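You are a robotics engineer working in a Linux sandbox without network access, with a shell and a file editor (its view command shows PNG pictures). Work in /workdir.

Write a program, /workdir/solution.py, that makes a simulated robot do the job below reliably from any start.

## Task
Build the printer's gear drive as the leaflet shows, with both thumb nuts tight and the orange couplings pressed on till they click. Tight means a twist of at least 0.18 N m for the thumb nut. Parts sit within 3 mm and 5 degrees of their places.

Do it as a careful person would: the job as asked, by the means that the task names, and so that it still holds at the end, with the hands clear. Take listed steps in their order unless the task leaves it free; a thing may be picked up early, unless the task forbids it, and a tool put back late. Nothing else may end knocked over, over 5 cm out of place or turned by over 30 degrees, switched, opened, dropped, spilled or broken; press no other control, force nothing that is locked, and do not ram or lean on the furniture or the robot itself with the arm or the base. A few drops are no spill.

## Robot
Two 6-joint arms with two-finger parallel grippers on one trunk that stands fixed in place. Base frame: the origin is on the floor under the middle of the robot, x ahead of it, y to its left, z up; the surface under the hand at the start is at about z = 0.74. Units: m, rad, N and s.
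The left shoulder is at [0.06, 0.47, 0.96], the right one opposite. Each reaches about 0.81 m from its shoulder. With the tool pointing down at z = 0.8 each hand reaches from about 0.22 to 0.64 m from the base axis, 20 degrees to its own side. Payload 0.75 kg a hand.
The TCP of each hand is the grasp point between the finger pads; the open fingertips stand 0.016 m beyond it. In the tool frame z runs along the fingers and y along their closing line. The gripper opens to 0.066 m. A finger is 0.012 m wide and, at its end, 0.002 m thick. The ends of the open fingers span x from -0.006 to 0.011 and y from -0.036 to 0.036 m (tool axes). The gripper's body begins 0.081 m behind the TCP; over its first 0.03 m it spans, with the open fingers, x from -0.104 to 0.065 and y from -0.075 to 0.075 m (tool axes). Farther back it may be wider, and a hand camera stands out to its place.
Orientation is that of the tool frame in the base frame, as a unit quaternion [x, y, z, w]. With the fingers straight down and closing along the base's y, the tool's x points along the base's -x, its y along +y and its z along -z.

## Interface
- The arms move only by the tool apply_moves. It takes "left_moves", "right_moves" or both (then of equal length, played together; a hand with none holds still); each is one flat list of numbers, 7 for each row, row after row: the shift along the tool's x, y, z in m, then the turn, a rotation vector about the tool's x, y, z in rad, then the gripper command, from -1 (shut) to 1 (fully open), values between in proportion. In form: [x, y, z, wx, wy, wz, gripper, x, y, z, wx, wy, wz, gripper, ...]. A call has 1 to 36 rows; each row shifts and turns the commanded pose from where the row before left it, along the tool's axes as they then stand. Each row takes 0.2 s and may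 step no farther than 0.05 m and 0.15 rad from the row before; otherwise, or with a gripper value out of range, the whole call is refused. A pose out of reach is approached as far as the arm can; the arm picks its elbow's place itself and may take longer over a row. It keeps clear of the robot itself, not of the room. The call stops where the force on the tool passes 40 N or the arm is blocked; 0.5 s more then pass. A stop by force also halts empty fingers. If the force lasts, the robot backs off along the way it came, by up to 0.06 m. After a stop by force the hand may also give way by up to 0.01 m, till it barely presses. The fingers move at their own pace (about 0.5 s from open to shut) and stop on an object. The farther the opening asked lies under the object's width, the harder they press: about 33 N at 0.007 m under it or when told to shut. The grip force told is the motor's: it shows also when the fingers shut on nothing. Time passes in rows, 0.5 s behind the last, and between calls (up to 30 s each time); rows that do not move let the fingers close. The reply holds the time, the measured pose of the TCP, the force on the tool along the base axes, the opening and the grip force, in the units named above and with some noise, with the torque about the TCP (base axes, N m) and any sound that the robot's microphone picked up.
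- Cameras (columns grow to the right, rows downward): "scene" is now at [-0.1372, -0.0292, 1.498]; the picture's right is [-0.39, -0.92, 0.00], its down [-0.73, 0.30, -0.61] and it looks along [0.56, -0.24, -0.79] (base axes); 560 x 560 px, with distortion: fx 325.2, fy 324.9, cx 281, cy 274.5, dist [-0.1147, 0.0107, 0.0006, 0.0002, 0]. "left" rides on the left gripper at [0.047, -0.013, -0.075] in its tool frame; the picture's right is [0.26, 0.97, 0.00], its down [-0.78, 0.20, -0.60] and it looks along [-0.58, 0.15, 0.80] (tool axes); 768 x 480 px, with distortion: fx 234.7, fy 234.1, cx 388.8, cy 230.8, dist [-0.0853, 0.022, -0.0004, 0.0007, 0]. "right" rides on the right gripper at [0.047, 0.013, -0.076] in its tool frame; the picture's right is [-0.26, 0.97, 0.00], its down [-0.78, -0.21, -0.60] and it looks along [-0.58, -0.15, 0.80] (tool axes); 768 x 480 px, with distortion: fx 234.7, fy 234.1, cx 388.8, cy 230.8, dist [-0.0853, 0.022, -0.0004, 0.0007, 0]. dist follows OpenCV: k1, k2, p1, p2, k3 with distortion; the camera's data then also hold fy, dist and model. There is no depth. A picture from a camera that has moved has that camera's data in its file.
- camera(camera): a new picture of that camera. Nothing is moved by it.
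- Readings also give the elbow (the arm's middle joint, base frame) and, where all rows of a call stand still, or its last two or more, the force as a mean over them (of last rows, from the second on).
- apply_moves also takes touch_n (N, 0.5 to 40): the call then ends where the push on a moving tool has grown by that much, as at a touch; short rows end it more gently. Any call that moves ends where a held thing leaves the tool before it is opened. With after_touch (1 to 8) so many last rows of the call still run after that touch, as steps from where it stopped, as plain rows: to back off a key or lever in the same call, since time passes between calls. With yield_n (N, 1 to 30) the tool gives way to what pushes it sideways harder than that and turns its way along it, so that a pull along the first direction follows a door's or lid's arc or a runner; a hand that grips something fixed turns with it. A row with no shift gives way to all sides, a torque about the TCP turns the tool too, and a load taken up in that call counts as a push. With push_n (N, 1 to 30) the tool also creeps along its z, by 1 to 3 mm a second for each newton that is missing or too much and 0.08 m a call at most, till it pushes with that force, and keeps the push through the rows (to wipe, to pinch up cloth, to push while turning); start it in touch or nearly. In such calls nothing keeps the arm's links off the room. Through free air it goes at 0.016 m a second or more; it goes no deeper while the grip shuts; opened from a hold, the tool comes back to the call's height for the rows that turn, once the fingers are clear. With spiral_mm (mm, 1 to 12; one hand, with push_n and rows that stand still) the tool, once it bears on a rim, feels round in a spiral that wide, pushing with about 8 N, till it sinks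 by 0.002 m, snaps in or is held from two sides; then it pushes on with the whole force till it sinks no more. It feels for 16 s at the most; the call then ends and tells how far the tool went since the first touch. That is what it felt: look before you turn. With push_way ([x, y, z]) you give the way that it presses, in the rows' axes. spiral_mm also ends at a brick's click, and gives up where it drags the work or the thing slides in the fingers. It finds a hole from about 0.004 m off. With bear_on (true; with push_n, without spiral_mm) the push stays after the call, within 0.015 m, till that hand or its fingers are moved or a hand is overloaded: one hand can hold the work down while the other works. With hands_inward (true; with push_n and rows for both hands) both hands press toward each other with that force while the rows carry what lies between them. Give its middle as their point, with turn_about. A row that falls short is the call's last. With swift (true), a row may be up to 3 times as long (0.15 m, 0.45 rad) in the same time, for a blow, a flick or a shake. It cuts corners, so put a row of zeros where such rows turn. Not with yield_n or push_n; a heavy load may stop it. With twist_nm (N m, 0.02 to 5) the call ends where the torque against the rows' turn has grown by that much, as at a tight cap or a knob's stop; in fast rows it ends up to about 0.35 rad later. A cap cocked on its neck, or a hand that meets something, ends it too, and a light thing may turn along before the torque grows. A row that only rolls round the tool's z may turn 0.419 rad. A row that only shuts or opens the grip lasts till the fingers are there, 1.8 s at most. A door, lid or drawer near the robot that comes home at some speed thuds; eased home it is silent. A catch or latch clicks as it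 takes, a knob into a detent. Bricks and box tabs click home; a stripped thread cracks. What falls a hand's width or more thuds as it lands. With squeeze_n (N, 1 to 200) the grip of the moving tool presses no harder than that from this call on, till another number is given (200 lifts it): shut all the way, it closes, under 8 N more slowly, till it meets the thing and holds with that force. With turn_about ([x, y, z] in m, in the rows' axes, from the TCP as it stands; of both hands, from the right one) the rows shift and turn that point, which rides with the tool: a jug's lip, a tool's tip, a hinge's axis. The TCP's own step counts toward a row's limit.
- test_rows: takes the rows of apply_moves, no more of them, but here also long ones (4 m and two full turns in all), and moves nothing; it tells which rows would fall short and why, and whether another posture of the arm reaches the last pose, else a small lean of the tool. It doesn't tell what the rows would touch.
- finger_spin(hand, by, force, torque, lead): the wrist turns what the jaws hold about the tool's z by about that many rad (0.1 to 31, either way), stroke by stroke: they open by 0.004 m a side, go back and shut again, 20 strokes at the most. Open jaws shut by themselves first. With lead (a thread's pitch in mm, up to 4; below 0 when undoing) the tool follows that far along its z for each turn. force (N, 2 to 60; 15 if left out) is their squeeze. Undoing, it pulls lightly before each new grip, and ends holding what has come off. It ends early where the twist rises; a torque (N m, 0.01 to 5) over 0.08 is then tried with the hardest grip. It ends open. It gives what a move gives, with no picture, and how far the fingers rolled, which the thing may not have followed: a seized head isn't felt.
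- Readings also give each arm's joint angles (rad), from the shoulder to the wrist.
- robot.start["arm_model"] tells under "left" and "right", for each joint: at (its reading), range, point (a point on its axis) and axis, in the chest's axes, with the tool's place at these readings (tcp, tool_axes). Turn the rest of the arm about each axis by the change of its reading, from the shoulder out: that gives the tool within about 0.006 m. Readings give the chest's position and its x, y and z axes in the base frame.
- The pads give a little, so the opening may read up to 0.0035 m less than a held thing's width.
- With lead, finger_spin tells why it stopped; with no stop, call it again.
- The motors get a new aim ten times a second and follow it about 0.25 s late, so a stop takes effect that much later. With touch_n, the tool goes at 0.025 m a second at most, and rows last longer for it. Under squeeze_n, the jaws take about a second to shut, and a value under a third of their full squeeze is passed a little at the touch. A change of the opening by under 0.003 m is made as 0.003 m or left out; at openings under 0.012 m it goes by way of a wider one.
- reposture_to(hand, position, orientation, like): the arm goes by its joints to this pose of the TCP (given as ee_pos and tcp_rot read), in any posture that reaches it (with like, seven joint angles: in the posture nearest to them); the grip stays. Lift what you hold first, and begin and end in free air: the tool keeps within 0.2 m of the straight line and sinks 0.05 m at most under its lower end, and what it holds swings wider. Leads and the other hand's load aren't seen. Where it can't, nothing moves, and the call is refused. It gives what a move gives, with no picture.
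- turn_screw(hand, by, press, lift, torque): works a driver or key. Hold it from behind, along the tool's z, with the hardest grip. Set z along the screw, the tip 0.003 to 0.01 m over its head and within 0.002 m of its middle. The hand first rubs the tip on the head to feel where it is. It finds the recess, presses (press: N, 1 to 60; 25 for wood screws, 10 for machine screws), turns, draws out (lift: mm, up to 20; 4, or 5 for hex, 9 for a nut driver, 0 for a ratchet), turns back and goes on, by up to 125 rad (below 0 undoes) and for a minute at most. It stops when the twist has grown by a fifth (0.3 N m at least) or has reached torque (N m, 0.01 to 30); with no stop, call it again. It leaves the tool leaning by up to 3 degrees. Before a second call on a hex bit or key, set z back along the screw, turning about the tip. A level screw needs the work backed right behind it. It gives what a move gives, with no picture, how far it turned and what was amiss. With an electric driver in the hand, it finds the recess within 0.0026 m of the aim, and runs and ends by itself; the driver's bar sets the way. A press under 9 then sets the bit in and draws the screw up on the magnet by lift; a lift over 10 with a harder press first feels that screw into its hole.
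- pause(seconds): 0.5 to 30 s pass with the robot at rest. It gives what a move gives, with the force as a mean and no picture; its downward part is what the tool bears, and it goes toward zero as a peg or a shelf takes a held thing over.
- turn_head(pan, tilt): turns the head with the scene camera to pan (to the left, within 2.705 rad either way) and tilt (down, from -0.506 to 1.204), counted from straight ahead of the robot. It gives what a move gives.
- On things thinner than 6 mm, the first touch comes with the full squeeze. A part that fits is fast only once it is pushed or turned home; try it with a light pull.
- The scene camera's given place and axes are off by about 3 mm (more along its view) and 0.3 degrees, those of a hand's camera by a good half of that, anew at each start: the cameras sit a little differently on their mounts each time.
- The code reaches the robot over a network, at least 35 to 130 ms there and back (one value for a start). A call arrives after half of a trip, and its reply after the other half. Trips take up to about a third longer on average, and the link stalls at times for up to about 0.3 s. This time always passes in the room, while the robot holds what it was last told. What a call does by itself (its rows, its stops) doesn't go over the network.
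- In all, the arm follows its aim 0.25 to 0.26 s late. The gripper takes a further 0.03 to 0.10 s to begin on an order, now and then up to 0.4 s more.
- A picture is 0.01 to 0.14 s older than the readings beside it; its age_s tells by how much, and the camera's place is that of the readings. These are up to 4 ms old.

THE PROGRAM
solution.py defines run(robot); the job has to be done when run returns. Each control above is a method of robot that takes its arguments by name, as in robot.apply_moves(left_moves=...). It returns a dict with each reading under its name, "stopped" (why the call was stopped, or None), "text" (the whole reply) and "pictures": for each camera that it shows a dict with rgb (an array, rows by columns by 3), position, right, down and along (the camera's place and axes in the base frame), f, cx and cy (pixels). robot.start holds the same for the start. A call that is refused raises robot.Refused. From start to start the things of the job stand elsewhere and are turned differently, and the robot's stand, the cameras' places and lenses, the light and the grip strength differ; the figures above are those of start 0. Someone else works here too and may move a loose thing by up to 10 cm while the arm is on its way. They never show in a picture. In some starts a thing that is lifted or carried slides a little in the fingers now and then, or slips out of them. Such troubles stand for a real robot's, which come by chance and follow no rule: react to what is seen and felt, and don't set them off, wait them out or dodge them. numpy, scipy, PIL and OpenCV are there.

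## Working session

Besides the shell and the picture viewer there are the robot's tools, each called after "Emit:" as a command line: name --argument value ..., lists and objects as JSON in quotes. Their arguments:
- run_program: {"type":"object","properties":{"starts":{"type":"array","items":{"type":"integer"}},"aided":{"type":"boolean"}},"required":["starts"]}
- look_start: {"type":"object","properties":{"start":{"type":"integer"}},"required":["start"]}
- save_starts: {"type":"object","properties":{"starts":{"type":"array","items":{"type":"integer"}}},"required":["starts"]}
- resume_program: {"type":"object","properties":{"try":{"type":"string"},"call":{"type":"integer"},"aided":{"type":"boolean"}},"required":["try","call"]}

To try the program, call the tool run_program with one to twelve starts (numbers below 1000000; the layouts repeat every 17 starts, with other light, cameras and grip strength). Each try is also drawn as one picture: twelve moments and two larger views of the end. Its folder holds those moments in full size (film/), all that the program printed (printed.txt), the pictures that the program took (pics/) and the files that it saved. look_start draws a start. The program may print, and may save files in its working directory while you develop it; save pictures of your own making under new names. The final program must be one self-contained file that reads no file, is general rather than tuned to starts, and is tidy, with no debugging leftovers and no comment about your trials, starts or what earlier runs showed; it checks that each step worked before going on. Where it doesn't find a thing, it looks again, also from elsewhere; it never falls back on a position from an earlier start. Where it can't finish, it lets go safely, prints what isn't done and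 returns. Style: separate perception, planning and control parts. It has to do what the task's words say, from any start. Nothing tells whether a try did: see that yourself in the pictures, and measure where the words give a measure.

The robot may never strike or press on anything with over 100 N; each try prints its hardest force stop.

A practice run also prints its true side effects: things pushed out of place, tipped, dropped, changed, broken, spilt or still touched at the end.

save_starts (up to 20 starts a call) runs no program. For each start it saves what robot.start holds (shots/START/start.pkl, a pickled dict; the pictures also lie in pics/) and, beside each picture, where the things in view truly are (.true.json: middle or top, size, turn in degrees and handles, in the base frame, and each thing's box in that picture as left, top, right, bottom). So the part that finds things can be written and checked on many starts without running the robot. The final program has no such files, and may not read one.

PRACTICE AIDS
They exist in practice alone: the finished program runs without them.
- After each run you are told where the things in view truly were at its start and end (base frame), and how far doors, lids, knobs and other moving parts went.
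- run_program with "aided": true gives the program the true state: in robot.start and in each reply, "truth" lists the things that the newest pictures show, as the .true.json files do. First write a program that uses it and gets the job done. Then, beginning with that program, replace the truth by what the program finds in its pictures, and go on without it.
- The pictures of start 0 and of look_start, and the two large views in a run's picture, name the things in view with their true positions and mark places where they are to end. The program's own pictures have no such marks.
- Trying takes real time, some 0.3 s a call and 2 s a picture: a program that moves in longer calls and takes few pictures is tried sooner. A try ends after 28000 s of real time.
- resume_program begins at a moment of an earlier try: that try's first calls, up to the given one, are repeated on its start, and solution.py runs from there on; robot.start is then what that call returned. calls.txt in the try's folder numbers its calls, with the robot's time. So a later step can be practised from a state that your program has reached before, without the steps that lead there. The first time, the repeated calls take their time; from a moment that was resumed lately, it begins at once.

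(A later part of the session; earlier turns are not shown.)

```bash
cd /workdir; cat src/60_plan* src/62_grasps*; cat src/30_model*
```

```text
# =============================================================================
# Planning: where to look from, how to take hold, and where things may be put
# =============================================================================

def hand_pose(x, y, z, heading, lean=0.0, sway=0.0):
    """A pose of the hand, with its angles in degrees."""
    return make_pose((x, y, z), hand_axes(heading * DEG, lean * DEG, sway * DEG))


PARKED = {"left": hand_pose(0.35, 0.28, 0.98, -25), "right": hand_pose(0.38, -0.44, 0.98, 5)}
SURVEY = {"right": [hand_pose(0.38, -0.20, 1.00, 15, 15), hand_pose(0.52, -0.20, 0.97, 20, 22),
                    hand_pose(0.32, -0.22, 0.98, 85, 15), hand_pose(0.30, -0.25, 0.98, 0, -12),
                    hand_pose(0.34, -0.32, 0.98, -75, 15), hand_pose(0.30, -0.55, 0.98, 0, -12),
                    hand_pose(0.38, -0.56, 0.98, 10, 10), hand_pose(0.50, -0.50, 0.98, 10, 20),
                    hand_pose(0.44, -0.40, 0.98, -10, 10)],
          "left": [hand_pose(0.32, 0.06, 0.98, 65, 15), hand_pose(0.34, 0.12, 0.98, -15, 12),
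                   hand_pose(0.30, 0.22, 0.98, 0, -12), hand_pose(0.30, 0.02, 0.98, 0, -12),
                   hand_pose(0.48, 0.08, 0.98, -20, 22)]}
# Looks at the plate: how far short of it, how high, and the heading, lean and sway against the way to it.
PLATE_LOOKS = {"right": [(0.04, 0.95, -10, 0, 0), (0.04, 0.90, -70, 0, 0), (0.03, 0.89, 55, 0, 0),
                         (0.05, 0.93, -10, -12, 0), (0.03, 0.90, -10, 15, 0), (0.04, 0.90, 15, 0, 20)],
               "left": [(0.10, 0.95, 0, 35, 0), (0.12, 0.92, 50, 20, 0), (0.12, 0.92, -40, 25, 0)]}


def survey_looks(side, variant):
    """Poses from which the whole mat is seen. Each variant looks from a little aside of the others."""
    way = (0, 1, -1)[variant % 3]
    return [shifted(pose, (0, 0.03 * way, 0)) @ level_pose(0, 0, 0, 0.4 * way) for pose in SURVEY[side]]


def plate_looks(chain, side, plate):
    """Poses from which the plate is seen with the wrist in different postures."""
    way = heading_to(chain.shoulder, plate[:3, 3])
    poses = []
    for short, z, heading, lean, sway in PLATE_LOOKS[side]:
        pose = hand_pose(*plate[:2, 3], z, way / DEG + heading, lean, sway)
        back = -np.array([np.cos(way), np.sin(way), 0])
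        poses.append(shifted(chain.within_reach(shifted(pose, back * (short - 0.02))), back * 0.02))
    return poses
# ---- how to hold the hand

APPROACH_PLAY = 18 * MM
RELEASE_PLAY = 10 * MM
LEAST_CLEARANCE = 3 * MM
AMPLE_CLEARANCE = 14 * MM
LEAST_SPARE_REACH = 14 * MM
LEAST_WRIST_BEND = 0.3
LEANS = np.array([0, 8, 15, 22, 28, 32, 36, 39, 42, 45, -15, -30]) * DEG


def hand_points(opening):
    """Points on the outside of the hand, in the tool's frame."""
    finger = []
    for z in np.arange(FINGER_SECTIONS[0, 0], FINGER_SECTIONS[-1, 0], -4):
        back, front, inner, outer = (np.interp(-z, -FINGER_SECTIONS[:, 0], column) for column in FINGER_SECTIONS.T[1:])
        finger.append(box_corners(np.linspace(back, front, 5), (inner, outer), (z,)) * MM)
    body = [box_corners(np.linspace(*xs, 4), np.linspace(*ys, (ys[1] - ys[0]) // 14), zs) * MM
            for xs, ys, zs in HAND_BOXES]
    return np.vstack([finger_points(np.vstack(finger), side, opening) for side in (-1, 1)] + body)


@dataclass
class Stance:
    """How the hand stands to a part: the way its camera faces, its lean, and the room it then has."""
    heading: float
    lean: float
    clearance: float = 0.0

    def on(self, kind, foot):
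        """The tool's pose with the fingertips on a part that stands upright with its foot there."""
        axes = hand_axes(self.heading, self.lean)
        tips = np.array([kind.grip_x * MM + 8 * MM * np.sin(self.lean), 0, FINGERTIP_Z])
        return make_pose(foot + UP * kind.tip_height * MM - axes @ tips, axes)

    def way_out(self, kind, foot):
        """The step that raises the hand by one: straight up, or back along the fingers from under the stand."""
        fingers = hand_axes(self.heading, self.lean)[:, 2]
        return fingers / fingers[2] if foot[0] < STAND_FRONT + kind.radius + 15 * MM else UP


def reaches(chain, pose, spare=3 * MM):
    if chain.spare_reach(pose) < spare:
        return False
    joints = chain.posture(pose)
    return (np.abs(pose_error(pose, chain.pose(joints))).max() < 1e-3 and joints[4] > LEAST_WRIST_BEND
            and np.all((joints > chain.limits[:, 0] + 0.04) & (joints < chain.limits[:, 1] - 0.04)))


def best_stance(chain, layout, kind, foot, leans, without=(), headings=None, play=APPROACH_PLAY):
    """The most natural stance that reaches a part and leaves the hand room. None if none reaches it."""
    outward = heading_to(chain.shoulder, foot)
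    headings = outward + np.arange(-150, 151, 10) * DEG if headings is None else headings
    points = hand_points(kind.grip_width + play)
    options = []
    for stance in (Stance(heading, lean) for lean in leans for heading in headings):
        pose = stance.on(kind, foot)
        if chain.spare_reach(raised(pose, 30 * MM)) > 0:
            stance.clearance = layout.clearance(transform(pose, points), without).min()
            cost = (max(AMPLE_CLEARANCE - stance.clearance, 0) / MM + 50 * (stance.clearance < LEAST_CLEARANCE)
                    + 0.25 * abs(stance.lean) / DEG + 0.03 * abs(wrap(stance.heading - outward)) / DEG
                    + 0.1 * max(0.025 - chain.spare_reach(pose), 0) / MM)
            options.append((cost, stance, pose))
    options.sort(key=lambda option: option[0])
    return next((stance for _, stance, pose in options if reaches(chain, pose)), None)


def has_room(stance):
    return stance is not None and stance.clearance >= LEAST_CLEARANCE


def seat_stance(chain, layout, seat):
    """The upright stance for a seat, facing across the plate so that the camera sees its edges."""
    foot = (layout.plate @ seat.pose)[:3, 3]
    across = layout.plate[:3, 1] * np.sign(layout.plate[:3, 1] @ (foot - chain.shoulder))
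    spread = np.arange(-60, 61, 10) if seat.kind not in (NUT, COUPLING) else np.zeros(1)
    own_pins = [other for other in PINNED_SEATS if other.place == seat.place]
    return best_stance(chain, layout, seat.kind, foot, [0], own_pins,
                       heading_to((0, 0), across) + spread * DEG, RELEASE_PLAY)


def handle_foot(layout):
    """Where the handle begins, in the plate's frame: above all that is on its shaft, or lower if the shaft is bare."""
    top = HANDLE_SEAT.pin_top * MM - (0 if HANDLE_SEAT in layout.filled else 12 * MM)
    return np.r_[np.array(HANDLE_SEAT.place) * MM, top - HANDLE.height]


def handle_stance(chain, layout):
    return best_stance(chain, layout, HANDLE, transform(layout.plate, handle_foot(layout)), LEANS[:5], [HANDLE_SEAT])


@dataclass
class CoverGrip:
    """A hold on the lying cover, with the camera facing along it: across it, or on its flange at edge -1 or 1."""
    turn: float
    edge: int = 0
    lean: float = 0.0
    sway: float = 0.0  # about the cover's length

    @property
    def kind(self):
        return FLANGE if self.edge else COVER

    @property
    def opening(self):
        return min(self.kind.grip_width + APPROACH_PLAY, FULL_OPENING)

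    def on(self, cover):
        """The tool's pose on a cover that lies there."""
        foot = transform(at_height(cover, TABLE_Z), np.array([0, self.edge * (COVER_HALF[1] - MM), 0]))
        pose = Stance(yaw_of(cover) + self.turn, self.lean).on(self.kind, foot)
        swayed = turn_about(foot + UP * self.kind.tip_height * MM, cover[:3, 0] * self.sway) @ pose
        return raised(swayed, abs(self.sway) * self.opening / 3)

    def room(self, chain, layout, cover):
        """The room that the hand has there; below zero if the arm does not reach it."""
        pose = self.on(cover)
        if chain.spare_reach(raised(pose, 70 * MM)) < 0 or not reaches(chain, pose):
            return -1.0
        return replace(layout, cover=None).clearance(transform(pose, hand_points(self.opening))).min()


def fitting_grip(chain, layout, cover, least=LEAST_CLEARANCE):
    """The grip across the cover that can also hold it over the plate, the right way round. None if there is none."""
    options = []
    for grip in (CoverGrip(0), CoverGrip(np.pi)):
        put = make_pose(transform(layout.plate, UP * 0.07), hand_axes(yaw_of(layout.plate) + grip.turn))
        if grip.room(chain, layout, cover) >= least and reaches(chain, put):
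            options.append((sum(abs(chain.posture(pose)[5]) for pose in (grip.on(cover), put)), grip))
    return min(options, key=lambda option: option[0])[1] if options else None


def seated_grip(chain, plate):
    """The tool's pose across the cover that lies on this plate."""
    foot = transform(plate @ COVER_SEAT, -UP * COVER_THICKNESS)
    poses = [Stance(yaw_of(plate) + turn, 0).on(COVER, foot) for turn in (0, np.pi)]
    return min(poses, key=lambda pose: abs(chain.posture(pose)[5]))


# ---- where to put things

SPOTS = box_corners(np.arange(0.26, 0.60, 0.01), np.arange(-0.70, 0.14, 0.01), (TABLE_Z,))


def choose_spot(chains, side, layout, part, lean, lane=()):
    """Where that arm can stand the part, with that lean, for the right hand to take it upright.

    The lane holds poses of the plate that have to stay clear. Gives the spot and the stance, or None."""
    room = np.minimum(layout.clearance(SPOTS, [part]), layout.foreign_distance(SPOTS) - 10 * MM)
    for pose in lane:
        room = np.minimum(room, sheet_distance(pose, PLATE_HALF, SPOTS))
    room = np.minimum(room, sheet_distance(layout.plate, PLATE_HALF, SPOTS) - 20 * MM) - part.kind.radius
    distances = {name: np.linalg.norm((SPOTS - chain.shoulder)[:, :2], axis=1) for name, chain in chains.items()}
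    stretch = distances[side] - chains[side].hand_length * np.sin(lean)
    usable = ((room > 12 * MM) & (layout.on_mat(SPOTS) > part.kind.radius + 4 * MM)
              & (distances["right"] > 0.3) & (distances["right"] < 0.565) & (stretch < 0.575))
    cost = np.linalg.norm(SPOTS[:, :2] - part.place, axis=1) + 8 * np.maximum(40 * MM - room, 0)
    for spot in SPOTS[usable][np.argsort(cost[usable])][:120:3]:
        stance = best_stance(chains[side], layout, part.kind, spot, [lean], [part])
        if has_room(stance) and has_room(best_stance(chains["right"], layout, part.kind, spot, [0], [part])):
            return spot, stance
    return None


def spot_look(spot, stance):
    """The pose from which the camera sees a spot past the part in the fingers."""
    axes = hand_axes(stance.heading, stance.lean)
    return make_pose(spot - axes @ (np.array([50, 0, 200]) * MM), axes)


@dataclass
class Transfer:
    """One arm takes a part where it stands, and stands it on a better spot."""
    side: str
    take: Stance
    spot: np.ndarray
    put: Stance


def plan_transfer(chains, layout, part, lane=(), without=()):
    """The least leaning transfer that brings a part to where the right hand can take it upright, or None."""
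    options = []
    for side, chain in chains.items():
        leans = list(LEANS)
        while leans:
            take = best_stance(chain, layout, part.kind, part.pose[:3, 3], leans, [part, *without])
            if not has_room(take):
                break
            goal = choose_spot(chains, side, layout, part, take.lean, lane)
            if goal:
                options.append(Transfer(side, take, *goal))
                break
            leans.remove(take.lean)
    return min(options, default=None, key=lambda option: abs(option.take.lean) / DEG + 12 * (option.side == "left")
               + 2 * max(AMPLE_CLEARANCE - option.take.clearance, 0) / MM)


def plan_cover_transfer(chains, layout):
    """An arm, its grip on a flange, and a place to which it can carry the cover so that it can be fitted, or None."""
    tilts = sorted(((lean, sway) for lean in LEANS[:8] for sway in np.array([0, -13, 13]) * DEG),
                   key=lambda tilt: tilt[0] + 2 * abs(tilt[1]))
    grips = [(side, CoverGrip(turn, edge, *tilt)) for tilt in tilts for side in chains
             for edge in (-1, 1) for turn in (0, np.pi)]
    grips = [(side, grip) for side, grip in grips if grip.room(chains[side], layout, layout.cover) > LEAST_CLEARANCE]
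    area = box_corners(np.linspace(-1, 1, 22) * COVER_HALF[0], np.linspace(-1, 1, 6) * COVER_HALF[1], (0,))
    spots = SPOTS[np.argsort(np.linalg.norm(SPOTS - layout.cover[:3, 3], axis=1))][::2]
    for spot in spots if grips else ():
        goal = level_pose(*spot[:2], layout.cover[2, 3], yaw_of(layout.cover))
        taken = transform(goal, area)
        if (min(replace(layout, cover=None).clearance(taken).min(), layout.on_mat(taken).min()) > 15 * MM
                and fitting_grip(chains["right"], layout, goal, 10 * MM)):
            for side, grip in grips:
                if grip.room(chains[side], layout, goal) > 8 * MM:
                    return side, grip, goal
    return None


def way_into_the_open(layout, rim, hand):
    """The level shift that takes a held thing's rim out from under the plate and the stand, past all else."""
    def in_the_open(shift):
        return min(sheet_distance(layout.plate, PLATE_HALF, rim + shift).min(),
                   (rim + shift)[:, 0].min() - STAND_FRONT) > 6 * MM

    def cost(shift):
        gap = min(min(layout.without_plate().clearance(rim + step).min(), layout.clearance(hand + step).min())
                  for step in (shift / 2, shift))
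        return np.linalg.norm(shift) + 10 * max(LEAST_CLEARANCE - gap, 0)

    if in_the_open(np.zeros(3)):
        return np.zeros(3)
    shifts = np.vstack([circle(16) * length for length in np.arange(6, 160, 6) * MM])
    return min([shift for shift in shifts if in_the_open(shift)][:60], key=cost, default=np.zeros(3))


def plate_in_reach(chain, plate, spare):
    """Whether the upright hand gets over both studs."""
    hands = [make_pose(np.r_[stud[:2], TRAVEL_Z], hand_axes(0)) for stud in transform(plate, np.c_[STUDS, (0, 0)] * MM)]
    return all(chain.spare_reach(hand) > spare and np.linalg.norm((hand[:3, 3] - chain.shoulder)[:2]) > 0.3
               for hand in hands)


def upright_stance(chain, layout, part):
    """The stance in which the arm takes a part upright, or None if it can't."""
    stance = best_stance(chain, layout, part.kind, part.pose[:3, 3], [0], [part])
    return stance if has_room(stance) else None


def slide_lanes(chain, layout):
    """The lanes along which the plate can be slid to within the arm's reach, the easiest first.

    Each comes with the parts that stand in its way. The empty lane leaves the plate where it is."""
    options = [(0, [], [])] if plate_in_reach(chain, layout.plate, LEAST_SPARE_REACH) else []
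    for shift in box_corners(np.arange(-0.16, 0.05, 0.01), np.arange(-0.26, 0.10, 0.01), (0,)):
        goal = shifted(layout.plate, shift)
        if not plate_in_reach(chain, goal, LEAST_SPARE_REACH + 12 * MM):
            continue
        lane = [blend(layout.plate, goal, share) for share in np.linspace(0.2, 1, 5)]
        rim = np.vstack([transform(pose, PLATE_OUTLINE[0][::3]) for pose in lane])
        gap = min(layout.foreign_distance(rim).min(), rim[:, 0].min() - STAND_FRONT - 0.08)
        if layout.cover is not None:
            gap = min(gap, sheet_distance(layout.cover, COVER_HALF, rim).min())
        in_way = [part for part in layout.parts if part.kind.radius + 20 * MM >
                  min(sheet_distance(pose, PLATE_HALF, part.place) for pose in lane[1:])]
        if gap > 12 * MM:
            options.append((np.linalg.norm(shift) + 0.015 * len(in_way) + 3 * max(35 * MM - gap, 0), lane, in_way))
    return [option[1:] for option in sorted(options, key=lambda option: option[0])]


def fetching_room(chains, layout, part):
    """The room that the hand has when it fetches the part; below zero if it can't."""
    stance = upright_stance(chains["right"], layout, part)
    transfer = None if stance else plan_transfer(chains, layout, part)
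    return stance.clearance if stance else transfer.take.clearance if transfer else -1.0


def plan_slide(chains, layout):
    """The easiest lane that also leaves room to fetch every part, with the parts in its way. None if there is none."""
    lanes = slide_lanes(chains["right"], layout)
    finished = replace(layout, parts=[], filled=ALL_SEATS, covered=True)
    needs = {part: min(9 * MM, fetching_room(chains, finished.without_plate(), part) - MM)
             for part in sorted(layout.parts, key=lambda part: -part.place[0])}
    for lane, in_way in lanes[:60]:
        later = replace(finished, plate=lane[-1] if lane else layout.plate)
        if all(fetching_room(chains, later, part) >= need for part, need in needs.items() if part not in in_way):
            return lane, in_way
    return lanes[0] if lanes else None
# =============================================================================
# Models: the hand, and the drive as the leaflet shows it
# =============================================================================

TABLE_Z = 0.74
TRAVEL_Z = 0.875
FULL_OPENING = 0.066
FINGERTIP_Z = 15.6 * MM
PAD_GIVE = 1.3 * MM
PAD_MIDDLE_X = 3.5  # along the tool's x, in mm

# The finger's edge as the hand's camera sees it: down its front, along its end and up its back.
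# The y of these points counts outward from the finger's pad.
FINGER_EDGE = np.array([(15.85, 18.86, -22), (9.02, 0.2, 15.57), (-0.79, -0.27, 14.44), (-12.66, 3.06, -18)]) * MM
FINGER_PIECES = [piece * MM for piece in (
    np.vstack([box_corners((-1, 9), (0, 0.3), (15.6,)), box_corners((-20, 18.4), (3.5, 26.4), (-38,))]),
    np.array([(18.6 + 9.6 * x, y, -51.3 + 9.6 * z) for x, z, _ in circle(8) for y in (10, 26)]),
    np.vstack([box_corners((-20, 15), (4, 24), (-38,)), box_corners((-24, 22), (7, 24), (-62,))]),
    box_corners((-24, 22), (7, 25), (-62, -78)))]
# The room that the hand takes up, in mm: a finger's extent along x and y at each z, and the boxes behind the fingers.
FINGER_SECTIONS = np.array([(15.6, -2, 9, 0, 0.5), (-38, -20, 19, 0, 26), (-55, -30, 28, 4, 26), (-78, -24, 22, 7, 25)])
HAND_BOXES = [((-32, 26), (-75, 75), (-103, -78)), ((42, 66), (-30, 30), (-96, -73)),
              ((-115, -55), (-28, 28), (-142, -95))]
# The front of the robot's own stand, which overhangs the table.
STAND_FRONT, STAND_LOW, STAND_TOP = 0.18, 0.775, 0.845
# The leaflet and the chart stand beyond the work, and lean back by at least this much for their height.
FARTHEST_X = 0.69
CARD_SLOPE = 0.3

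# The plate's frame: the middle of its top face, x along it, y to the back.
PLATE_Z = TABLE_Z + 34 * MM
PLATE_HALF = np.array([130, 55]) * MM
PINION = np.array([-95, -25, 10]) * MM
PINION_RADIUS = 8 * MM
PIN_RADIUS = 3 * MM
BORE_RADIUS = 3.3 * MM
BUSH_RADIUS = 4.9 * MM
THREAD_PITCH = 1 * MM


@dataclass(frozen=True)
class Kind:
    """A kind of round part. Its frame is the middle of its foot."""
    name: str
    steps: tuple  # (radius, top) of each cylinder, from the foot up, in mm
    tint: tuple  # red and blue against green, and brightness, as logarithms relative to the mat
    tip_height: float  # where the fingertips take it, in mm above its foot
    has_bore: bool = True
    grip_x: float = PAD_MIDDLE_X  # where its axis lies along the tool's x, in mm

    @property
    def stack(self):
        tops = [top for _, top in self.steps]
        return [(radius * MM, low * MM, top * MM) for (radius, top), low in zip(self.steps, [0] + tops)]

    @property
    def radius(self):
        return max(self.stack)[0]

    @property
    def waist(self):
        """The height of the middle of its widest step."""
        return np.mean(max(self.stack)[1:])

    @property
    def height(self):
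        return self.steps[-1][1] * MM

    @property
    def grip_width(self):
        return 2 * self.steps[-1][0] * MM


SPACER = Kind("brass spacer", ((7, 30),), (0.27, -0.66, -0.5), 6)
BLUE = Kind("blue gear", ((13.7, 17), (6.5, 27)), (-0.03, 0.42, -0.48), 20.5)
RED = Kind("red gear", ((26.6, 8), (12.7, 17), (6.5, 27)), (0.92, -0.06, -0.54), 20.5)
WHITE = Kind("white gear", ((28.6, 8), (11.7, 17), (6.5, 27)), (0.27, -0.03, 0.40), 20.5)
YELLOW = Kind("yellow gear", ((15.6, 8), (6.5, 18)), (0.40, -0.57, 0.27), 11.5)
GREEN = Kind("green gear", ((22.6, 8), (6.5, 18)), (-0.16, -0.24, 0.0), 11.5)
BLACK = Kind("black gear", ((24.6, 8), (6.5, 18)), (0.27, 0.02, -0.80), 11.5)
NUT = Kind("thumb nut", ((7, 4), (13, 14)), (0.26, 0.01, -0.44), 4, grip_x=1.5)
COUPLING = Kind("orange coupling", ((10, 15),), (0.76, -0.67, -0.1), 4, has_bore=False)
METAL_TINT = (0.15, 0.04, 0.2)
TINT_SPREAD = np.array([0.07, 0.12, 0.22])
KINDS = (SPACER, BLUE, RED, WHITE, YELLOW, GREEN, BLACK, NUT, COUPLING)
# To the fingers, the cover, one of its flanges and the end of the shaft by which the plate is slid are like round parts.
COVER = Kind("cover", ((28, 11),), (), 2, has_bore=False)
FLANGE = Kind("cover's flange", ((1, 11),), (), 4, has_bore=False)
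HANDLE = Kind("drum shaft", ((3, 10),), (), 3, has_bore=False)


@dataclass(frozen=True)
class Seat:
    """Where a part belongs, in mm in the plate's frame: on a pin, with its foot at a height."""
    name: str
    kind: Kind
    place: tuple
    foot: float
    pin_top: float

    @property
    def pose(self):
        return make_pose(np.r_[self.place, self.foot] * MM)


STUDS = ((-113, 13), (113, -13))
DRUM_SHAFT, FUSER_SHAFT = (-37.36, -12.22), (69.15, -11.11)
SPACER_SEATS = [Seat("spacer at the pinion's end", SPACER, STUDS[0], 0, 41),
                Seat("spacer at the other end", SPACER, STUDS[1], 0, 41)]
LOWER_SEATS = [Seat("blue gear", BLUE, (10.65, 1.6), 1.5, 34),
               Seat("red gear", RED, (47.3, 14.94), 1.5, 34),
               Seat("white gear", WHITE, (-70.25, -0.25), 1.5, 34)]
UPPER_SEATS = [Seat("middle yellow gear", YELLOW, (-12.29, 17.66), 10.5, 34),
               Seat("outer yellow gear", YELLOW, (87.65, 20.93), 10.5, 34),
               Seat("green gear", GREEN, FUSER_SHAFT, 10.5, 42),
               Seat("black gear", BLACK, DRUM_SHAFT, 10.5, 42)]
NUT_SEATS = [Seat("thumb nut at the pinion's end", NUT, STUDS[0], 32, 41),
             Seat("thumb nut at the other end", NUT, STUDS[1], 32, 41)]
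COUPLING_SEATS = [Seat("coupling of the black gear", COUPLING, DRUM_SHAFT, 33, 42),
                  Seat("coupling of the green gear", COUPLING, FUSER_SHAFT, 33, 42)]
PINNED_SEATS = SPACER_SEATS + LOWER_SEATS + UPPER_SEATS
ALL_SEATS = PINNED_SEATS + NUT_SEATS + COUPLING_SEATS
# The drum shaft stands near the plate's centre of weight, so the plate follows it with little turning.
HANDLE_SEAT = UPPER_SEATS[3]

# The cover's frame: the middle of its top face, with the plate's axes.
COVER_HALF = np.array([126, 28]) * MM
COVER_THICKNESS = 2 * MM
COVER_SEAT = make_pose((0, 0, 32 * MM))
FLANGE_HALF_LENGTH, FLANGE_HEIGHT = 80 * MM, 9 * MM
COVER_LABEL = np.array([16, -18, 0]) * MM
```

```bash
cd /workdir; cat src/80_job* src/70_arm*
```

```text
# =============================================================================
# The job
# =============================================================================

@dataclass
class Hold:
    """What a hand holds: its kind, its pose in the tool's frame, and the hand's lean to it.

    The refuge is a pose of the tool at which it can be put down. Without one it is let go where it is."""
    arm: Arm
    kind: Kind
    pose: np.ndarray
    refuge: np.ndarray
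    lean: float = 0.0

    def tool_at(self, frame, heading):
        """The tool's pose that puts a round part at the frame, with the camera facing the heading."""
        natural = make_pose(axes=hand_axes(heading, self.lean)) @ self.pose
        return frame @ level_pose(0, 0, 0, yaw_of(natural) - yaw_of(frame)) @ inverse(self.pose)

    def offset_from(self, frame):
        """Where the held thing is, in the frame."""
        return self.arm.offset(self.pose[:3, 3], frame)

    def lower(self, frame, level):
        return self.arm.lower(self.pose[:3, 3], frame, level)


class Bench:
    """Looks the table over, and takes up and puts down what stands on it."""

    BEARING_FORCE = 9.0

    def __init__(self, robot):
        self.arms = {side: Arm(robot, side) for side in ("right", "left")}
        self.layout = None
        self.hold = None
        self.just_mapped = False

    @property
    def chains(self):
        return {side: arm.chain for side, arm in self.arms.items()}

    def use(self, side):
        """Gives one arm, with the other out of its way."""
        self.arms["left" if side == "right" else "right"].park()
        return self.arms[side]

    # ---- looking

    def look_from(self, side, poses):
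        arm, views = self.use(side), []
        for pose in poses:
            arm.travel(pose, rest=2, opening=FULL_OPENING)
            views.append(arm.look())
        return views

    def first_survey(self, variant):
        """Calibrates both arms on the plate, and maps the table."""
        plate, views = None, []
        for side, arm in self.arms.items():
            wide = self.look_from(side, survey_looks(side, variant))
            calibration = arm.calibration
            calibration.finger_mount, _ = locate_fingers(wide, calibration.told_mount, arm.opening)
            calibration.adopt(calibration.values)
            for some in (wide[:2], wide[:1], wide[1:2], wide):
                plate = find_sheet(some, PLATE_HALF, PLATE_Z) if plate is None else plate
            if plate is None:
                raise Trouble("the plate is not in sight")
            close = self.look_from(side, plate_looks(arm.chain, side, plate))
            found = calibrate(calibration, close + wide)
            if found is None:
                raise Trouble(f"the {side} camera's pictures of the plate do not agree")
            print('cal', side, calibration.values / DEG, found[:2, 3] / MM, yaw_of(found) / DEG)  # dev
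            plate = found if side == "right" else plate
            views += wide + close
        plate = turned_to_mark(views, plate, PINION)
        if plate is None:
            raise Trouble("the plate's pinion is not in sight")
        self.layout = Layout(plate, None, [], [])
        map_mat(self.layout, views, with_cover=True)

    def survey(self, variant):
        """Maps the table anew, as things may have been moved or dropped."""
        if self.layout is None:
            return self.first_survey(variant)
        views = [view for side in ("left", "right") for view in self.look_from(side, survey_looks(side, variant))]
        plate = find_plate(views, self.layout.plate)
        if plate is None:
            raise Trouble("the plate is not in sight")
        self.layout.plate = plate
        for view in self.look_from("right", plate_looks(self.chains["right"], "right", plate)[:2]):
            self.locate_plate(view, roughly_known=True)
            views.append(view)
        map_mat(self.layout, views, with_cover=not self.layout.covered)
        self.just_mapped = True

    def clutter(self, view):
        """The mask of all that may hide the plate's edges in a picture: what is on it, and what is in the hand."""
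        layout, hold = self.layout, self.hold
        things = [(seat.kind, layout.plate @ seat.pose) for seat in layout.filled]
        if layout.covered:
            things.append((COVER, layout.plate @ COVER_SEAT))
        if hold:
            things.append((hold.kind, view.pose @ inverse(hold.arm.calibration.mount) @ hold.pose))
        return view.mask_of([solid for kind, pose in things
                             for solid in (cover_solids(pose) if kind is COVER else stack_solids(kind, pose))], 4)

    def locate_plate(self, view, roughly_known=False):
        """The plate's pose as this picture has it, which is the truest for a hand in this posture."""
        guess, mask = inverse(view.pose) @ self.layout.plate, self.clutter(view)
        if roughly_known:
            fit = fit_plate(view, guess, spread_information([0.02, 0.02, 0.003], [0.02, 0.02, 0.15]),
                            (30, 20, 12, 6, 3, 2, 2), mask)
        else:
            fit = fit_plate(view, guess, spread_information([0.004, 0.004, 0.002], [0.008, 0.008, 0.02]),
                            (10, 6, 3, 2, 2), mask)
        plate = view.pose @ fit.pose
        print('   plate', fit.inliers, fit.expected, to_twist(inverse(self.layout.plate) @ plate) / MM)  # dev
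        if fit.inliers < 30 or fit.support < 0.6:
            raise Trouble("the plate is not where it was")
        self.layout.plate = level_pose(*plate[:2, 3], PLATE_Z, yaw_of(plate))
        return plate

    # ---- taking up and putting down

    @staticmethod
    def close_on(arm, kind, goal, way=UP):
        """Lowers the open fingers to the goal and shuts them on a thing of that kind."""
        for height in (12 * MM, 4 * MM, 0):
            arm.move(shifted(goal, way * height))
            if arm.pose[2, 3] > goal[2, 3] + height + 7 * MM:
                raise Trouble(f"the fingers met something above the {kind.name}")
        opening = arm.opening
        for height in (0, 2.5 * MM):
            arm.settle(shifted(goal, way * height))
            print('   at', pose_error(goal, arm.pose) / MM, arm.force)  # dev
            arm.set_opening(0)
            print('   shut', arm.opening / MM)  # dev
            width = arm.opening + PAD_GIVE
            if abs(width - kind.grip_width) < 2.5 * MM:
                return
            arm.set_opening(opening)
            if width < kind.grip_width:
                break
        raise Trouble(f"the fingers shut to {width / MM:.0f} mm, which does not fit the {kind.name}")

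    def pick_up(self, side, part, stance):
        arm, kind = self.use(side), part.kind
        print(' pick', side, kind.name, part.place / MM, stance.heading / DEG, stance.lean / DEG, stance.clearance / MM, arm.reading['clock'])  # dev
        way = stance.way_out(kind, part.place)
        above = way * (kind.height - kind.tip_height * MM + 25 * MM)
        arm.travel(shifted(stance.on(kind, part.pose[:3, 3]), above), rest=2, opening=kind.grip_width + APPROACH_PLAY)
        place = locate_part(arm.look(), part, self.layout.solids())
        if place is None:
            self.layout.misses.append(part)
            raise Trouble(f"the {kind.name} is not where it was seen")
        part.place = place
        self.close_on(arm, kind, stance.on(kind, part.pose[:3, 3]), way)
        self.hold = Hold(arm, kind, inverse(arm.pose) @ part.pose, arm.pose, stance.lean)
        self.layout.parts.remove(part)
        if side == "right" and stance.lean == 0:
            view = arm.look()
            outline = fit_silhouette(view, view.off_mat, kind, inverse(view.pose) @ part.pose, (6, 3, 2))
            fit = fit_held(view, kind, outline.pose)
            print('   held', self.hold.pose[:3, 3] / MM, outline.inliers, outline.expected, (arm.calibration.mount @ outline.pose)[:3, 3] / MM, fit.inliers, fit.expected, (arm.calibration.mount @ fit.pose)[:3, 3] / MM)  # dev
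            self.hold.pose = arm.calibration.mount @ fit.pose
        self.draw_out(circle(16) * kind.radius)
        arm.move(shifted(arm.pose, above))

    def draw_out(self, rim):
        """Where the held thing lies partly under the plate or the stand, draws it out low over the mat."""
        hold, arm = self.hold, self.hold.arm
        shift = way_into_the_open(self.layout, transform(arm.pose @ hold.pose, rim),
                                  transform(arm.pose, hand_points(arm.opening)))
        if shift.any():
            print('   draw out', shift / MM)  # dev
            hold.refuge = shifted(hold.refuge, shift)
            arm.move(raised(arm.pose, 5 * MM), raised(hold.refuge, 5 * MM), step=0.01)
            arm.settle(raised(hold.refuge, 5 * MM), 2 * MM, 3 * MM)

    def put_down(self, goal):
        """Lowers what is held, with the tool at the goal, till the mat bears it, and lets go."""
        hold, arm = self.hold, self.hold.arm
        arm.travel(raised(goal, 25 * MM))
        for height in np.array([20, 15, 11, 8, 5, 2.5, 0.5]) * MM:
            arm.move(raised(goal, height))
            if arm.pose[2, 3] > goal[2, 3] + height + 1.5 * MM and arm.force[2] > self.BEARING_FORCE:
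                arm.ease()
                break
        print('   put', goal[:2, 3] / MM, pose_error(goal, arm.pose)[:3] / MM, arm.force, arm.opening / MM)  # dev
        if goal is not hold.refuge and arm.pose[2, 3] > goal[2, 3] + 6 * MM:
            raise Trouble(f"the {hold.kind.name} was stopped above the mat")
        stands = arm.pose @ hold.pose
        if hold.kind is FLANGE or hold.kind is COVER:
            self.layout.cover = level_pose(*stands[:2, 3], TABLE_Z + COVER_THICKNESS, yaw_of(stands))
        else:
            self.layout.parts.append(Part(hold.kind, stands[:2, 3], 1.0))
        self.let_go(APPROACH_PLAY)

    def let_go(self, play):
        """Opens the fingers by that play, and raises them clear of what they held."""
        arm, kind = self.hold.arm, self.hold.kind
        arm.set_opening(kind.grip_width + play)
        self.hold = None
        arm.move(raised(arm.pose, kind.height - kind.tip_height * MM + 15 * MM), step=0.02)

    def bring_near(self, part, lane=()):
        """Stands a part where the right hand can take it upright, clear of the plate's lane."""
        transfer = plan_transfer(self.chains, self.layout, part, lane)
        if transfer is None:
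            raise Trouble(f"no hand gets at the {part.kind.name}")
        self.pick_up(transfer.side, part, transfer.take)
        if not self.just_mapped:
            self.check_spot(transfer.spot, transfer.put)
        self.put_down(self.hold.tool_at(make_pose(transfer.spot), transfer.put.heading))

    def check_spot(self, spot, stance):
        """Sees that nothing has come to stand where the held part is to be put."""
        hold, arm, layout = self.hold, self.hold.arm, self.layout
        arm.travel(arm.chain.within_reach(spot_look(spot, stance)), rest=2)
        view = arm.look()
        cells = GRID[(np.linalg.norm(GRID - spot[:2], axis=-1) < hold.kind.radius + 10 * MM)
                     & (layout.on_mat(GRID) > 12 * MM)]
        known = layout.solids() + layout.part_solids() + stack_solids(hold.kind, arm.pose @ hold.pose)
        if not mat_is_bare(view, np.insert(cells, 2, TABLE_Z + 4 * MM, axis=1), known):
            raise Trouble(f"something stands where the {hold.kind.name} was to be put")

    def fetch(self, kind):
        """Takes a part of that kind upright into the right hand."""
        for _ in range(3):
            parts = [part for part in self.layout.parts if part.kind is kind]
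            parts = [part for part in parts if part.weight > 0] or parts
            if not parts:
                raise Trouble(f"no {kind.name} is in sight")
            for part in parts:
                stance = upright_stance(self.chains["right"], self.layout, part)
                if stance:
                    return self.pick_up("right", part, stance)
            self.bring_near(max(parts, key=lambda part: fetching_room(self.chains, self.layout, part)))
        raise Trouble(f"the {kind.name} could not be brought within reach")

    @staticmethod
    def locate_cover(view, guess, shift, turn, reaches):
        """The cover's pose in the room, from a picture and a guess that may be off by that shift and turn."""
        fit = fit_cover(view, inverse(view.pose) @ guess, spread_information(shift, turn), reaches)
        print('   cover', fit.inliers, fit.expected, to_twist(inverse(guess) @ view.pose @ fit.pose) / MM)  # dev
        if fit.inliers < 25 or fit.support < 0.4:
            raise Trouble("the cover is not where it should be")
        return view.pose @ fit.pose

    def take_cover(self, side, grip):
        arm, layout = self.use(side), self.layout
        print(' take cover', side, layout.cover[:2, 3] / MM, grip, arm.reading['clock'])  # dev
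        for height, reaches in ((70 * MM, (14, 8, 4, 2, 2)), (25 * MM, (6, 3, 2, 2))):
            arm.travel(raised(grip.on(layout.cover), height), height=0 if height < 0.05 else TRAVEL_Z, rest=2,
                       opening=grip.opening)
            layout.cover = self.locate_cover(arm.look(), layout.cover, [0.01, 0.01, 1e-5], [1e-4, 1e-4, 0.05], reaches)
        self.close_on(arm, grip.kind, grip.on(layout.cover))
        self.hold = Hold(arm, grip.kind, inverse(arm.pose) @ layout.cover, arm.pose)
        layout.cover = None
        if grip.kind is COVER:
            self.check_cover_hold(arm.look(), [0.003, 0.003, 0.001], [0.003, 0.003, 0.03])
        self.draw_out(rectangle_outline(COVER_HALF, 4 * MM)[0])
        arm.move(raised(arm.pose, 30 * MM), step=0.015)

    def fetch_cover(self):
        """Takes the cover across its flanges into the right hand; if need be, after carrying it into the open."""
        for _ in range(3):
            if self.layout.cover is None:
                raise Trouble("the cover is not in sight")
            grip = fitting_grip(self.chains["right"], self.layout, self.layout.cover)
            if grip:
                return self.take_cover("right", grip)
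            transfer = plan_cover_transfer(self.chains, self.layout)
            if transfer is None:
                break
            side, grip, goal = transfer
            self.take_cover(side, grip)
            self.put_down(grip.on(goal))
        raise Trouble("no hand gets at the cover")

    def check_cover_hold(self, view, shift=1.5 * MM, turn=(0.005, 0.02, 0.01)):
        """Sees how the cover lies in the fingers."""
        hold = self.hold
        tool = view.pose @ inverse(hold.arm.calibration.mount)
        hold.pose = inverse(tool) @ self.locate_cover(view, tool @ hold.pose, shift, turn, (6, 3, 2, 2))

    def free_hands(self):
        """After trouble: puts down what is still held, and raises the hands."""
        hold = self.hold
        if hold:
            hold.arm.ease()
            if hold.arm.opening < hold.kind.grip_width - 6 * MM:
                self.hold = None
            elif hold.refuge is None:
                self.let_go(RELEASE_PLAY)
            else:
                self.put_down(hold.refuge)
        for arm in self.arms.values():
            if arm.pose[2, 3] < TRAVEL_Z - 0.01:
                arm.ease()
                arm.set_opening(max(arm.opening + RELEASE_PLAY, 0.02) if arm.grip == -1 else arm.opening)
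                arm.move(arm.chain.within_reach(at_height(arm.pose, TRAVEL_Z)))
# =============================================================================
# Control: one arm with its gripper and camera
# =============================================================================

class Arm:
    """Moves one arm to true poses in the room, in spite of its soft joints and the offsets in its readings."""

    ROW_SHIFT = 0.049
    ROW_TURN = 0.12
    MAX_ROWS = 36
    # How far the aim of each joint has to lead it before the joint gives way to friction.
    SLACK = np.array([2.5, 13.0, 5.0, 2.5, 2.5, 2.0]) * 1e-3
    STIFFNESS = np.array([43, 265, 227, 10.4, 37, 10.4])
    # A sinking hand that lags its aim by this much more than friction explains is pressing on something.
    TOUCH_LAG = 7 * MM

    def __init__(self, robot, side):
        self.robot, self.side = robot, side
        start = robot.start
        chest = make_pose(start["chest position"], nearest_rotation(np.transpose(start["chest axes"])))
        self.told = Chain(start["arm_model"][side], chest)
        self._take(start)
        mount = inverse(self.told.pose(self.joints)) @ View(start["pictures"][side]).read_pose
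        self.calibration = Calibration(self.told, mount)
        self.grip = 1.0
        self.sag = np.zeros(6)
        self._lose_aim()

    # ---- readings

    def _take(self, reading):
        """Keeps a reading. The joint angles are made finer by the tool's position, which is told more exactly."""
        self.reading = reading
        joints = np.array(reading[self.side + "_joint angles"])[Chain.JOINTS]
        pose, jacobian = self.told.forward(joints)
        miss = np.array(reading[self.side + "_ee_pos"]) - pose[:3, 3]
        rows = jacobian[:3]
        self.joints = joints + rows.T @ np.linalg.solve(rows @ rows.T + 0.01 * np.eye(3), miss)

    @property
    def chain(self):
        return self.calibration.chain

    @property
    def pose(self):
        return self.chain.pose(self.joints)

    @property
    def opening(self):
        return self.reading[self.side + "_width"]

    @property
    def force(self):
        return np.array(self.reading[self.side + "_wrist_force"])

    @property
    def twist(self):
        """The torque that resists a clockwise turn of the hand, as seen from above."""
        return self.reading[self.side + "_wrist_torque"][2]

    @property
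    def heard(self):
        return str(self.reading.get("heard") or "")

    def view_of(self, picture):
        view = View(picture)
        pose, jacobian = self.told.forward(self.joints)
        miss = pose_error(view.read_pose @ inverse(self.calibration.told_mount), pose)
        view.joints = self.joints + np.linalg.solve(jacobian.T @ jacobian + 1e-4 * np.eye(6), jacobian.T @ miss)
        self.calibration.place(view)
        tool = inverse(self.calibration.mount)
        view.hidden = view.silhouette([transform(tool, solid) for solid in finger_solids(self.opening)], 3)
        return view

    def look(self):
        view = self.view_of(self.robot.camera(camera=self.side)["pictures"][self.side])
        self.joints = view.joints
        return view

    # ---- motion

    def _send(self, aims, **options):
        """Runs rows that take the aim through the given poses, which count in the readings' frame."""
        for first in range(0, len(aims), self.MAX_ROWS):
            path = [self.aim] + aims[first:first + self.MAX_ROWS]
            rows = [float(x) for a, b in zip(path, path[1:]) for x in (*to_twist(inverse(a) @ b), self.grip)]
            try:
                self._take(self.robot.apply_moves(**{self.side + "_moves": rows}, **options))
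            except self.robot.Refused as refusal:
                raise Trouble(f"a move of the {self.side} arm was refused: {refusal}") from None
            self.aim = path[-1]
            if self.reading["stopped"]:
                self._lose_aim()
                if "torque grew" not in self.reading["stopped"]:
                    raise Trouble(f"the {self.side} arm {self.reading['stopped']}")
                break
        return self.reading["stopped"]

    def _lose_aim(self):
        """After a call that chose its own end, the aim lies where the tool is."""
        self.aim = self.told.pose(self.joints)
        self.lead = np.zeros(6)

    @property
    def _bias(self):
        """How far each joint's aim lies from the joint, apart from its lead."""
        return self.told.solve(self.aim, self.joints) - self.joints - self.lead

    def _steps(self, start, end, step):
        change = to_twist(inverse(start) @ end)
        count = max(np.linalg.norm(change[:3]) / step, np.linalg.norm(change[3:]) / self.ROW_TURN)
        count = max(1, int(np.ceil(count - 1e-6)))
        return [blend(start, end, (k + 1) / count) for k in range(count)]

    def _set_grip(self, opening):
        self.grip = float(np.clip(2 * opening / FULL_OPENING - 1, -1, 1))

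    def move(self, *poses, step=0.035, rest=0, opening=None, **options):
        """Goes through the poses in straight lines, leading each joint by its slack."""
        if opening is not None:
            self._set_grip(opening)
        aims, start, joints, bias = [], self.pose, self.joints, self._bias
        for pose in poses:
            for waypoint in self._steps(start, pose, step):
                following = self.chain.solve(waypoint, joints)
                self.lead = np.clip(self.lead + 12 * (following - joints), -self.SLACK, self.SLACK)
                joints = following
                aims += self._steps((aims or [self.aim])[-1], self.told.pose(joints + self.lead + bias), self.ROW_SHIFT)
            start = pose
        return self._send(aims + aims[-1:] * rest, **options)

    def travel(self, goal, height=TRAVEL_Z, **options):
        """Rises, swings over to the goal by its joints, so that the wrist never winds up, and sinks to it."""
        first, last = (self.chain.within_reach(at_height(pose, max(pose[2, 3], height))) for pose in (self.pose, goal))
        begin = self.chain.solve(first, self.joints)
        end = self.chain.posture(last)
        fine = [at_height(self.chain.pose(begin + share * (end - begin)), first[2, 3] + share * (last - first)[2, 3])
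                for share in np.linspace(0, 1, 61)]
        path = [first] if first[2, 3] > self.pose[2, 3] + 2 * MM else []
        for pose, following in zip(fine, fine[1:]):
            if len(self._steps((path or [first])[-1], following, 0.035)) > 1:
                path.append(pose)
        self.move(*path, last, *([goal] if goal[2, 3] < last[2, 3] - MM else []), **options)
        if np.linalg.norm(pose_error(self.told.pose(self.joints), self.aim) * [1, 1, 1, 0.3, 0.3, 0.3]) > 35 * MM:
            self._lose_aim()
            raise Trouble(f"the {self.side} arm did not follow its aim")
        self.note_sag()

    def note_sag(self):
        """Keeps how far the aim lies from the joints while the hand hangs in free air."""
        self.sag = self._bias

    def park(self):
        if np.linalg.norm(pose_error(PARKED[self.side], self.pose)[:3]) > 0.04:
            self.travel(PARKED[self.side])

    def ease(self):
        """Takes the aim back to where it would hold the hand in free air, so that the hand no longer presses."""
        self.lead = np.zeros(6)
        self._send(self._steps(self.aim, self.told.pose(self.joints + self.sag), 0.02))

    def _swung(self, pose, shift):
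        """The pose after a small shift, whose level part is made by the wrist, as its joints stick least."""
        lever = self.chain.hand_length * pose[:3, 2]
        swing = np.cross(lever, shift * [1, 1, 0]) / (lever @ lever + FINGERTIP_Z * self.chain.hand_length)
        return raised(turn_about(pose[:3, 3] - lever, swing) @ pose, shift[2])

    def nudge(self, shift):
        """Shifts the aim alone. The wrist follows at once, the rest of the arm creeps after it."""
        self._send(self._steps(self.aim, self._swung(self.aim, shift), 0.02))

    def offset(self, point, frame):
        """Where a point that rides with the tool is, in the frame."""
        return transform(inverse(frame) @ self.pose, point)

    def lower(self, point, frame, level):
        """Lowers a point of the tool along the frame's axis to that level, or till something stops it.

        Gives the height that the point has then."""
        offset, held_back = self.offset(point, frame), 0.0
        while offset[2] > level + MM and held_back < self.TOUCH_LAG:
            step = max(level - offset[2], -2.5 * MM)
            self.move(self._swung(self.pose, frame[:3, :3] @ np.r_[-0.7 * offset[:2], step]))
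            before, offset = offset, self.offset(point, frame)
            held_back = max(held_back + offset[2] - before[2] - step, 0)
            print('      lo', offset / MM, held_back / MM, self.force)  # dev
        return offset[2]

    def settle(self, pose, tolerance=0.7 * MM, height_tolerance=1.0 * MM, tries=4):
        """Creeps up on a pose close by till the tool's readings agree with it."""
        for _ in range(tries):
            miss = pose[:3, 3] - self.pose[:3, 3]
            if np.linalg.norm(miss[:2]) < tolerance and abs(miss[2]) < height_tolerance:
                return True
            self.move(pose)
        return False

    def set_opening(self, opening, **options):
        self._set_grip(opening)
        return self._send([self.aim], **options)

    def push(self, point, *forces):
        """Presses at a point by each of these forces in turn, on top of what it does: each joint leads by its share."""
        jacobian = self.told.forward(self.joints)[1]
        start, aims = self.told.solve(self.aim, self.joints), []
        for force in forces:
            torques = jacobian.T @ np.r_[force, np.cross(point - self.pose[:3, 3], force)]
            aims += self._steps((aims or [self.aim])[-1], self.told.pose(start + torques / self.STIFFNESS), 5 * MM)
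        self._send(aims)

    def bear_down(self, point, force):
        """Presses down at a point till about that force is felt."""
        for _ in range(8):
            self.push(point, -3 * UP)
            if self.force[2] > force:
                return

    def roll(self, angle, pace=0.41, pitch=0.0, **options):
        """Turns the last joint, clockwise as seen from above, and follows a thread of that pitch."""
        count = int(np.ceil(abs(angle) / pace))
        turns = angle * np.arange(1, count + 1) / count
        return self._send([raised(self.aim, -pitch * turn / (2 * np.pi)) @ level_pose(0, 0, 0, turn) for turn in turns],
                          **options)
```

```bash
cd /workdir; for r in runs/028_* runs/027_* runs/026_*; do echo $r $(grep -m1 -E "^layout" $r/out.txt | cut -c1-40); grep -E "^ slid" $r/out.txt | head -3; done; grep -n -A12 "def slide_plate" src_027/85_steps.py; grep -n "HANDLE" src_027/*
```

```text
runs/028_start401 layout [ 555.56 -223.21] -101.01 cover (
 slide [ -40. -100.] ['red gear', 'black gear']
 slid [ -4.25   3.76   0.     0.     0.   -95.94]
runs/028_start403 layout [ 495.15 -106.65] -91.92 cover (a
 slide [ -20. -120.] ['brass spacer', 'red gear', 'black gear']
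 slid [  -3.04   -3.28    0.      0.      0.   -118.03]
runs/028_start410 layout [ 503.58 -170.24] 76.45 cover (ar
 slide [ -20. -110.] ['brass spacer', 'black gear']
 slid [-3.48  0.65  0.    0.    0.   52.81]
runs/028_start411 layout [ 521.96 -155.88] 98.51 cover (ar
 slide [-60. -60.] ['red gear']
 slid [ -9.12  -0.98   0.     0.     0.   215.53]
 slid [ -7.86  -1.     0.     0.     0.   224.02]
runs/027_start401 layout [ 555.5 -223.13] -101.01 cover (
 slide [ -40. -100.] ['red gear', 'black gear']
runs/027_start402 layout [ 499.73 -178.46] -90.24 cover (a
 slide [-30. -60.] ['blue gear', 'yellow gear']
 slid [  0.01  -0.38   0.     0.     0.   111.17]
runs/027_start403 layout [ 495.06 -106.63] -91.91 cover (a
 slide [ -20. -120.] ['brass spacer', 'red gear', 'black gear']
 slid [  2.57  -2.98   0.     0.     0.   190.47]
 slid [  2.93  -2.17   0.     0.     0.   184.65]
runs/027_start404 layout [ 498.61 -271.52] 89.72 cover (ar
runs/027_start405 layout [ 502.29 -206.81] -95.03 cover (a
 slide [-20. -50.] ['red gear']
 slid [  0.92   0.05   0.     0.     0.   108.39]
runs/027_start406 layout [ 497.01 -130.84] -89.65 cover (a
 slide [ -20. -100.] ['yellow gear', 'orange coupling']
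 slid [  2.76  -2.08   0.     0.     0.   176.64]
runs/027_start407 layout [ 522.19 -229.75] -61.07 cover (a
runs/027_start408 layout [ 463.63 -285.05] -77.77 cover (a
runs/027_start409 layout [ 529.88 -226.44] -97.16 cover (a
 slide [ -10. -100.] ['yellow gear']
 slid [  1.71  -2.41   0.     0.     0.   148.53]
runs/027_start410 layout [ 503.67 -170.26] 76.44 cover (ar
 slide [ -20. -110.] ['brass spacer', 'black gear']
 slid [  0.56   2.17   0.     0.     0.   -12.63]
runs/027_start411 layout [ 521.95 -155.72] 98.53 cover (ar
 slide [-60. -60.] ['red gear']
 slid [  -2.57    3.03    0.      0.      0.   -112.7 ]
runs/027_start412 layout [ 497.61 -207.14] -93.43 cover (a
 slide [-10. -50.] ['red gear']
 slid [-0.99  2.66  0.    0.    0.   86.61]
runs/026_start300 layout [ 500.95 -178.32] -90.26 cover (a
 slide [-30. -70.] ['blue gear', 'yellow gear']
 slide [-30. -70.] ['yellow gear']
 slid [ -1.7    0.42   0.     0.     0.   126.58]
runs/026_start302 layout [ 498.35 -271.65] 89.74 cover (ar
runs/026_start303 layout [ 501.39 -207.04] -94.93 cover (a
 slide [-20. -50.] ['red gear']
 slid [  1.52  -0.61   0.     0.     0.   107.2 ]
runs/026_start306 layout [ 464.29 -284.31] -77.88 cover (a
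runs/026_start308 layout [ 504.49 -170.29] 76.32 cover (ar
 slide [ -20. -110.] ['brass spacer', 'black gear']
 slid [ 1.47  4.31  0.    0.    0.   -4.69]
runs/026_start309 layout [ 523.2 -155.65] 98.47 cover (ar
 slide [-60. -60.] ['red gear']
 slid [  -1.9     2.44    0.      0.      0.   -116.34]
runs/026_start312 layout [ 514.07 -285.59] 96.4 cover (arr
runs/026_start313 layout [ 525.26 -163.54] 92.2 cover (arr
 slide [-60. -60.] []
 slid [  0.11   2.17   0.     0.     0.   -86.95]
runs/026_start314 layout [ 495.01 -223. ] -100.04 cover (
 slide [-20. -20.] []
 slid [ 2.62 -1.69  0.    0.    0.   49.45]
runs/026_start315 layout [416.32 -99.57] -87.68 cover (arr
 slide [-40. -30.] []
 slid [-0.74 -0.56  0.    0.    0.   98.5 ]
runs/026_start316 layout [ 555.36 -223.01] -100.93 cover (
 slide [ -40. -100.] ['red gear', 'black gear']
 slide [-10. -20.] []
 slid [ 3.65 -3.93  0.    0.    0.   34.61]
runs/026_start318 layout [ 494.78 -106.91] -91.78 cover (a
 slide [ -20. -130.] ['brass spacer', 'red gear', 'black gear']
 slide [ -20. -130.] ['red gear', 'black gear']
 slid [  2.56  -2.96   0.     0.     0.   203.57]
40:    def slide_plate(self, goal):
41-        arm = self.use("right")
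42-        stance = handle_stance(arm.chain, self.layout)
43-        if stance is None:
44-            raise Trouble("the plate is out of reach")
45-        middle = np.r_[np.mean([seat.place for seat in HANDLE_SEATS], axis=0), 0] * MM
46-        arm.travel(raised(stance.on(HANDLE, transform(self.layout.plate, middle)), 45 * MM), rest=2,
47-                   opening=HANDLE.grip_width + APPROACH_PLAY)
48-        plate = self.locate_plate(arm.look())
49-        self.close_on(arm, HANDLE, stance.on(HANDLE, transform(plate, middle)))
50-        start = arm.pose
51-        end = goal @ inverse(self.layout.plate) @ start
52-        count = int(np.ceil(np.linalg.norm(pose_error(end, start)[:3]) / (12 * MM)))
src_027/30_model.py:89:HANDLE = Kind("plate's middle pins", ((17.6, 34),), (), 13, has_bore=False)
src_027/30_model.py:123:HANDLE_SEATS = (LOWER_SEATS[0], UPPER_SEATS[0])
src_027/62_grasps.py:84:    first, second = (transform(layout.plate, np.r_[seat.place, 0] * MM) for seat in HANDLE_SEATS)
src_027/62_grasps.py:86:    return best_stance(chain, layout, HANDLE, (first + second) / 2, LEANS[:4], HANDLE_SEATS, headings)
src_027/85_steps.py:45:        middle = np.r_[np.mean([seat.place for seat in HANDLE_SEATS], axis=0), 0] * MM
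src_027/85_steps.py:46:        arm.travel(raised(stance.on(HANDLE, transform(self.layout.plate, middle)), 45 * MM), rest=2,
src_027/85_steps.py:47:                   opening=HANDLE.grip_width + APPROACH_PLAY)
src_027/85_steps.py:49:        self.close_on(arm, HANDLE, stance.on(HANDLE, transform(plate, middle)))
src_027/85_steps.py:59:        arm.set_opening(HANDLE.grip_width + APPROACH_PLAY)
```

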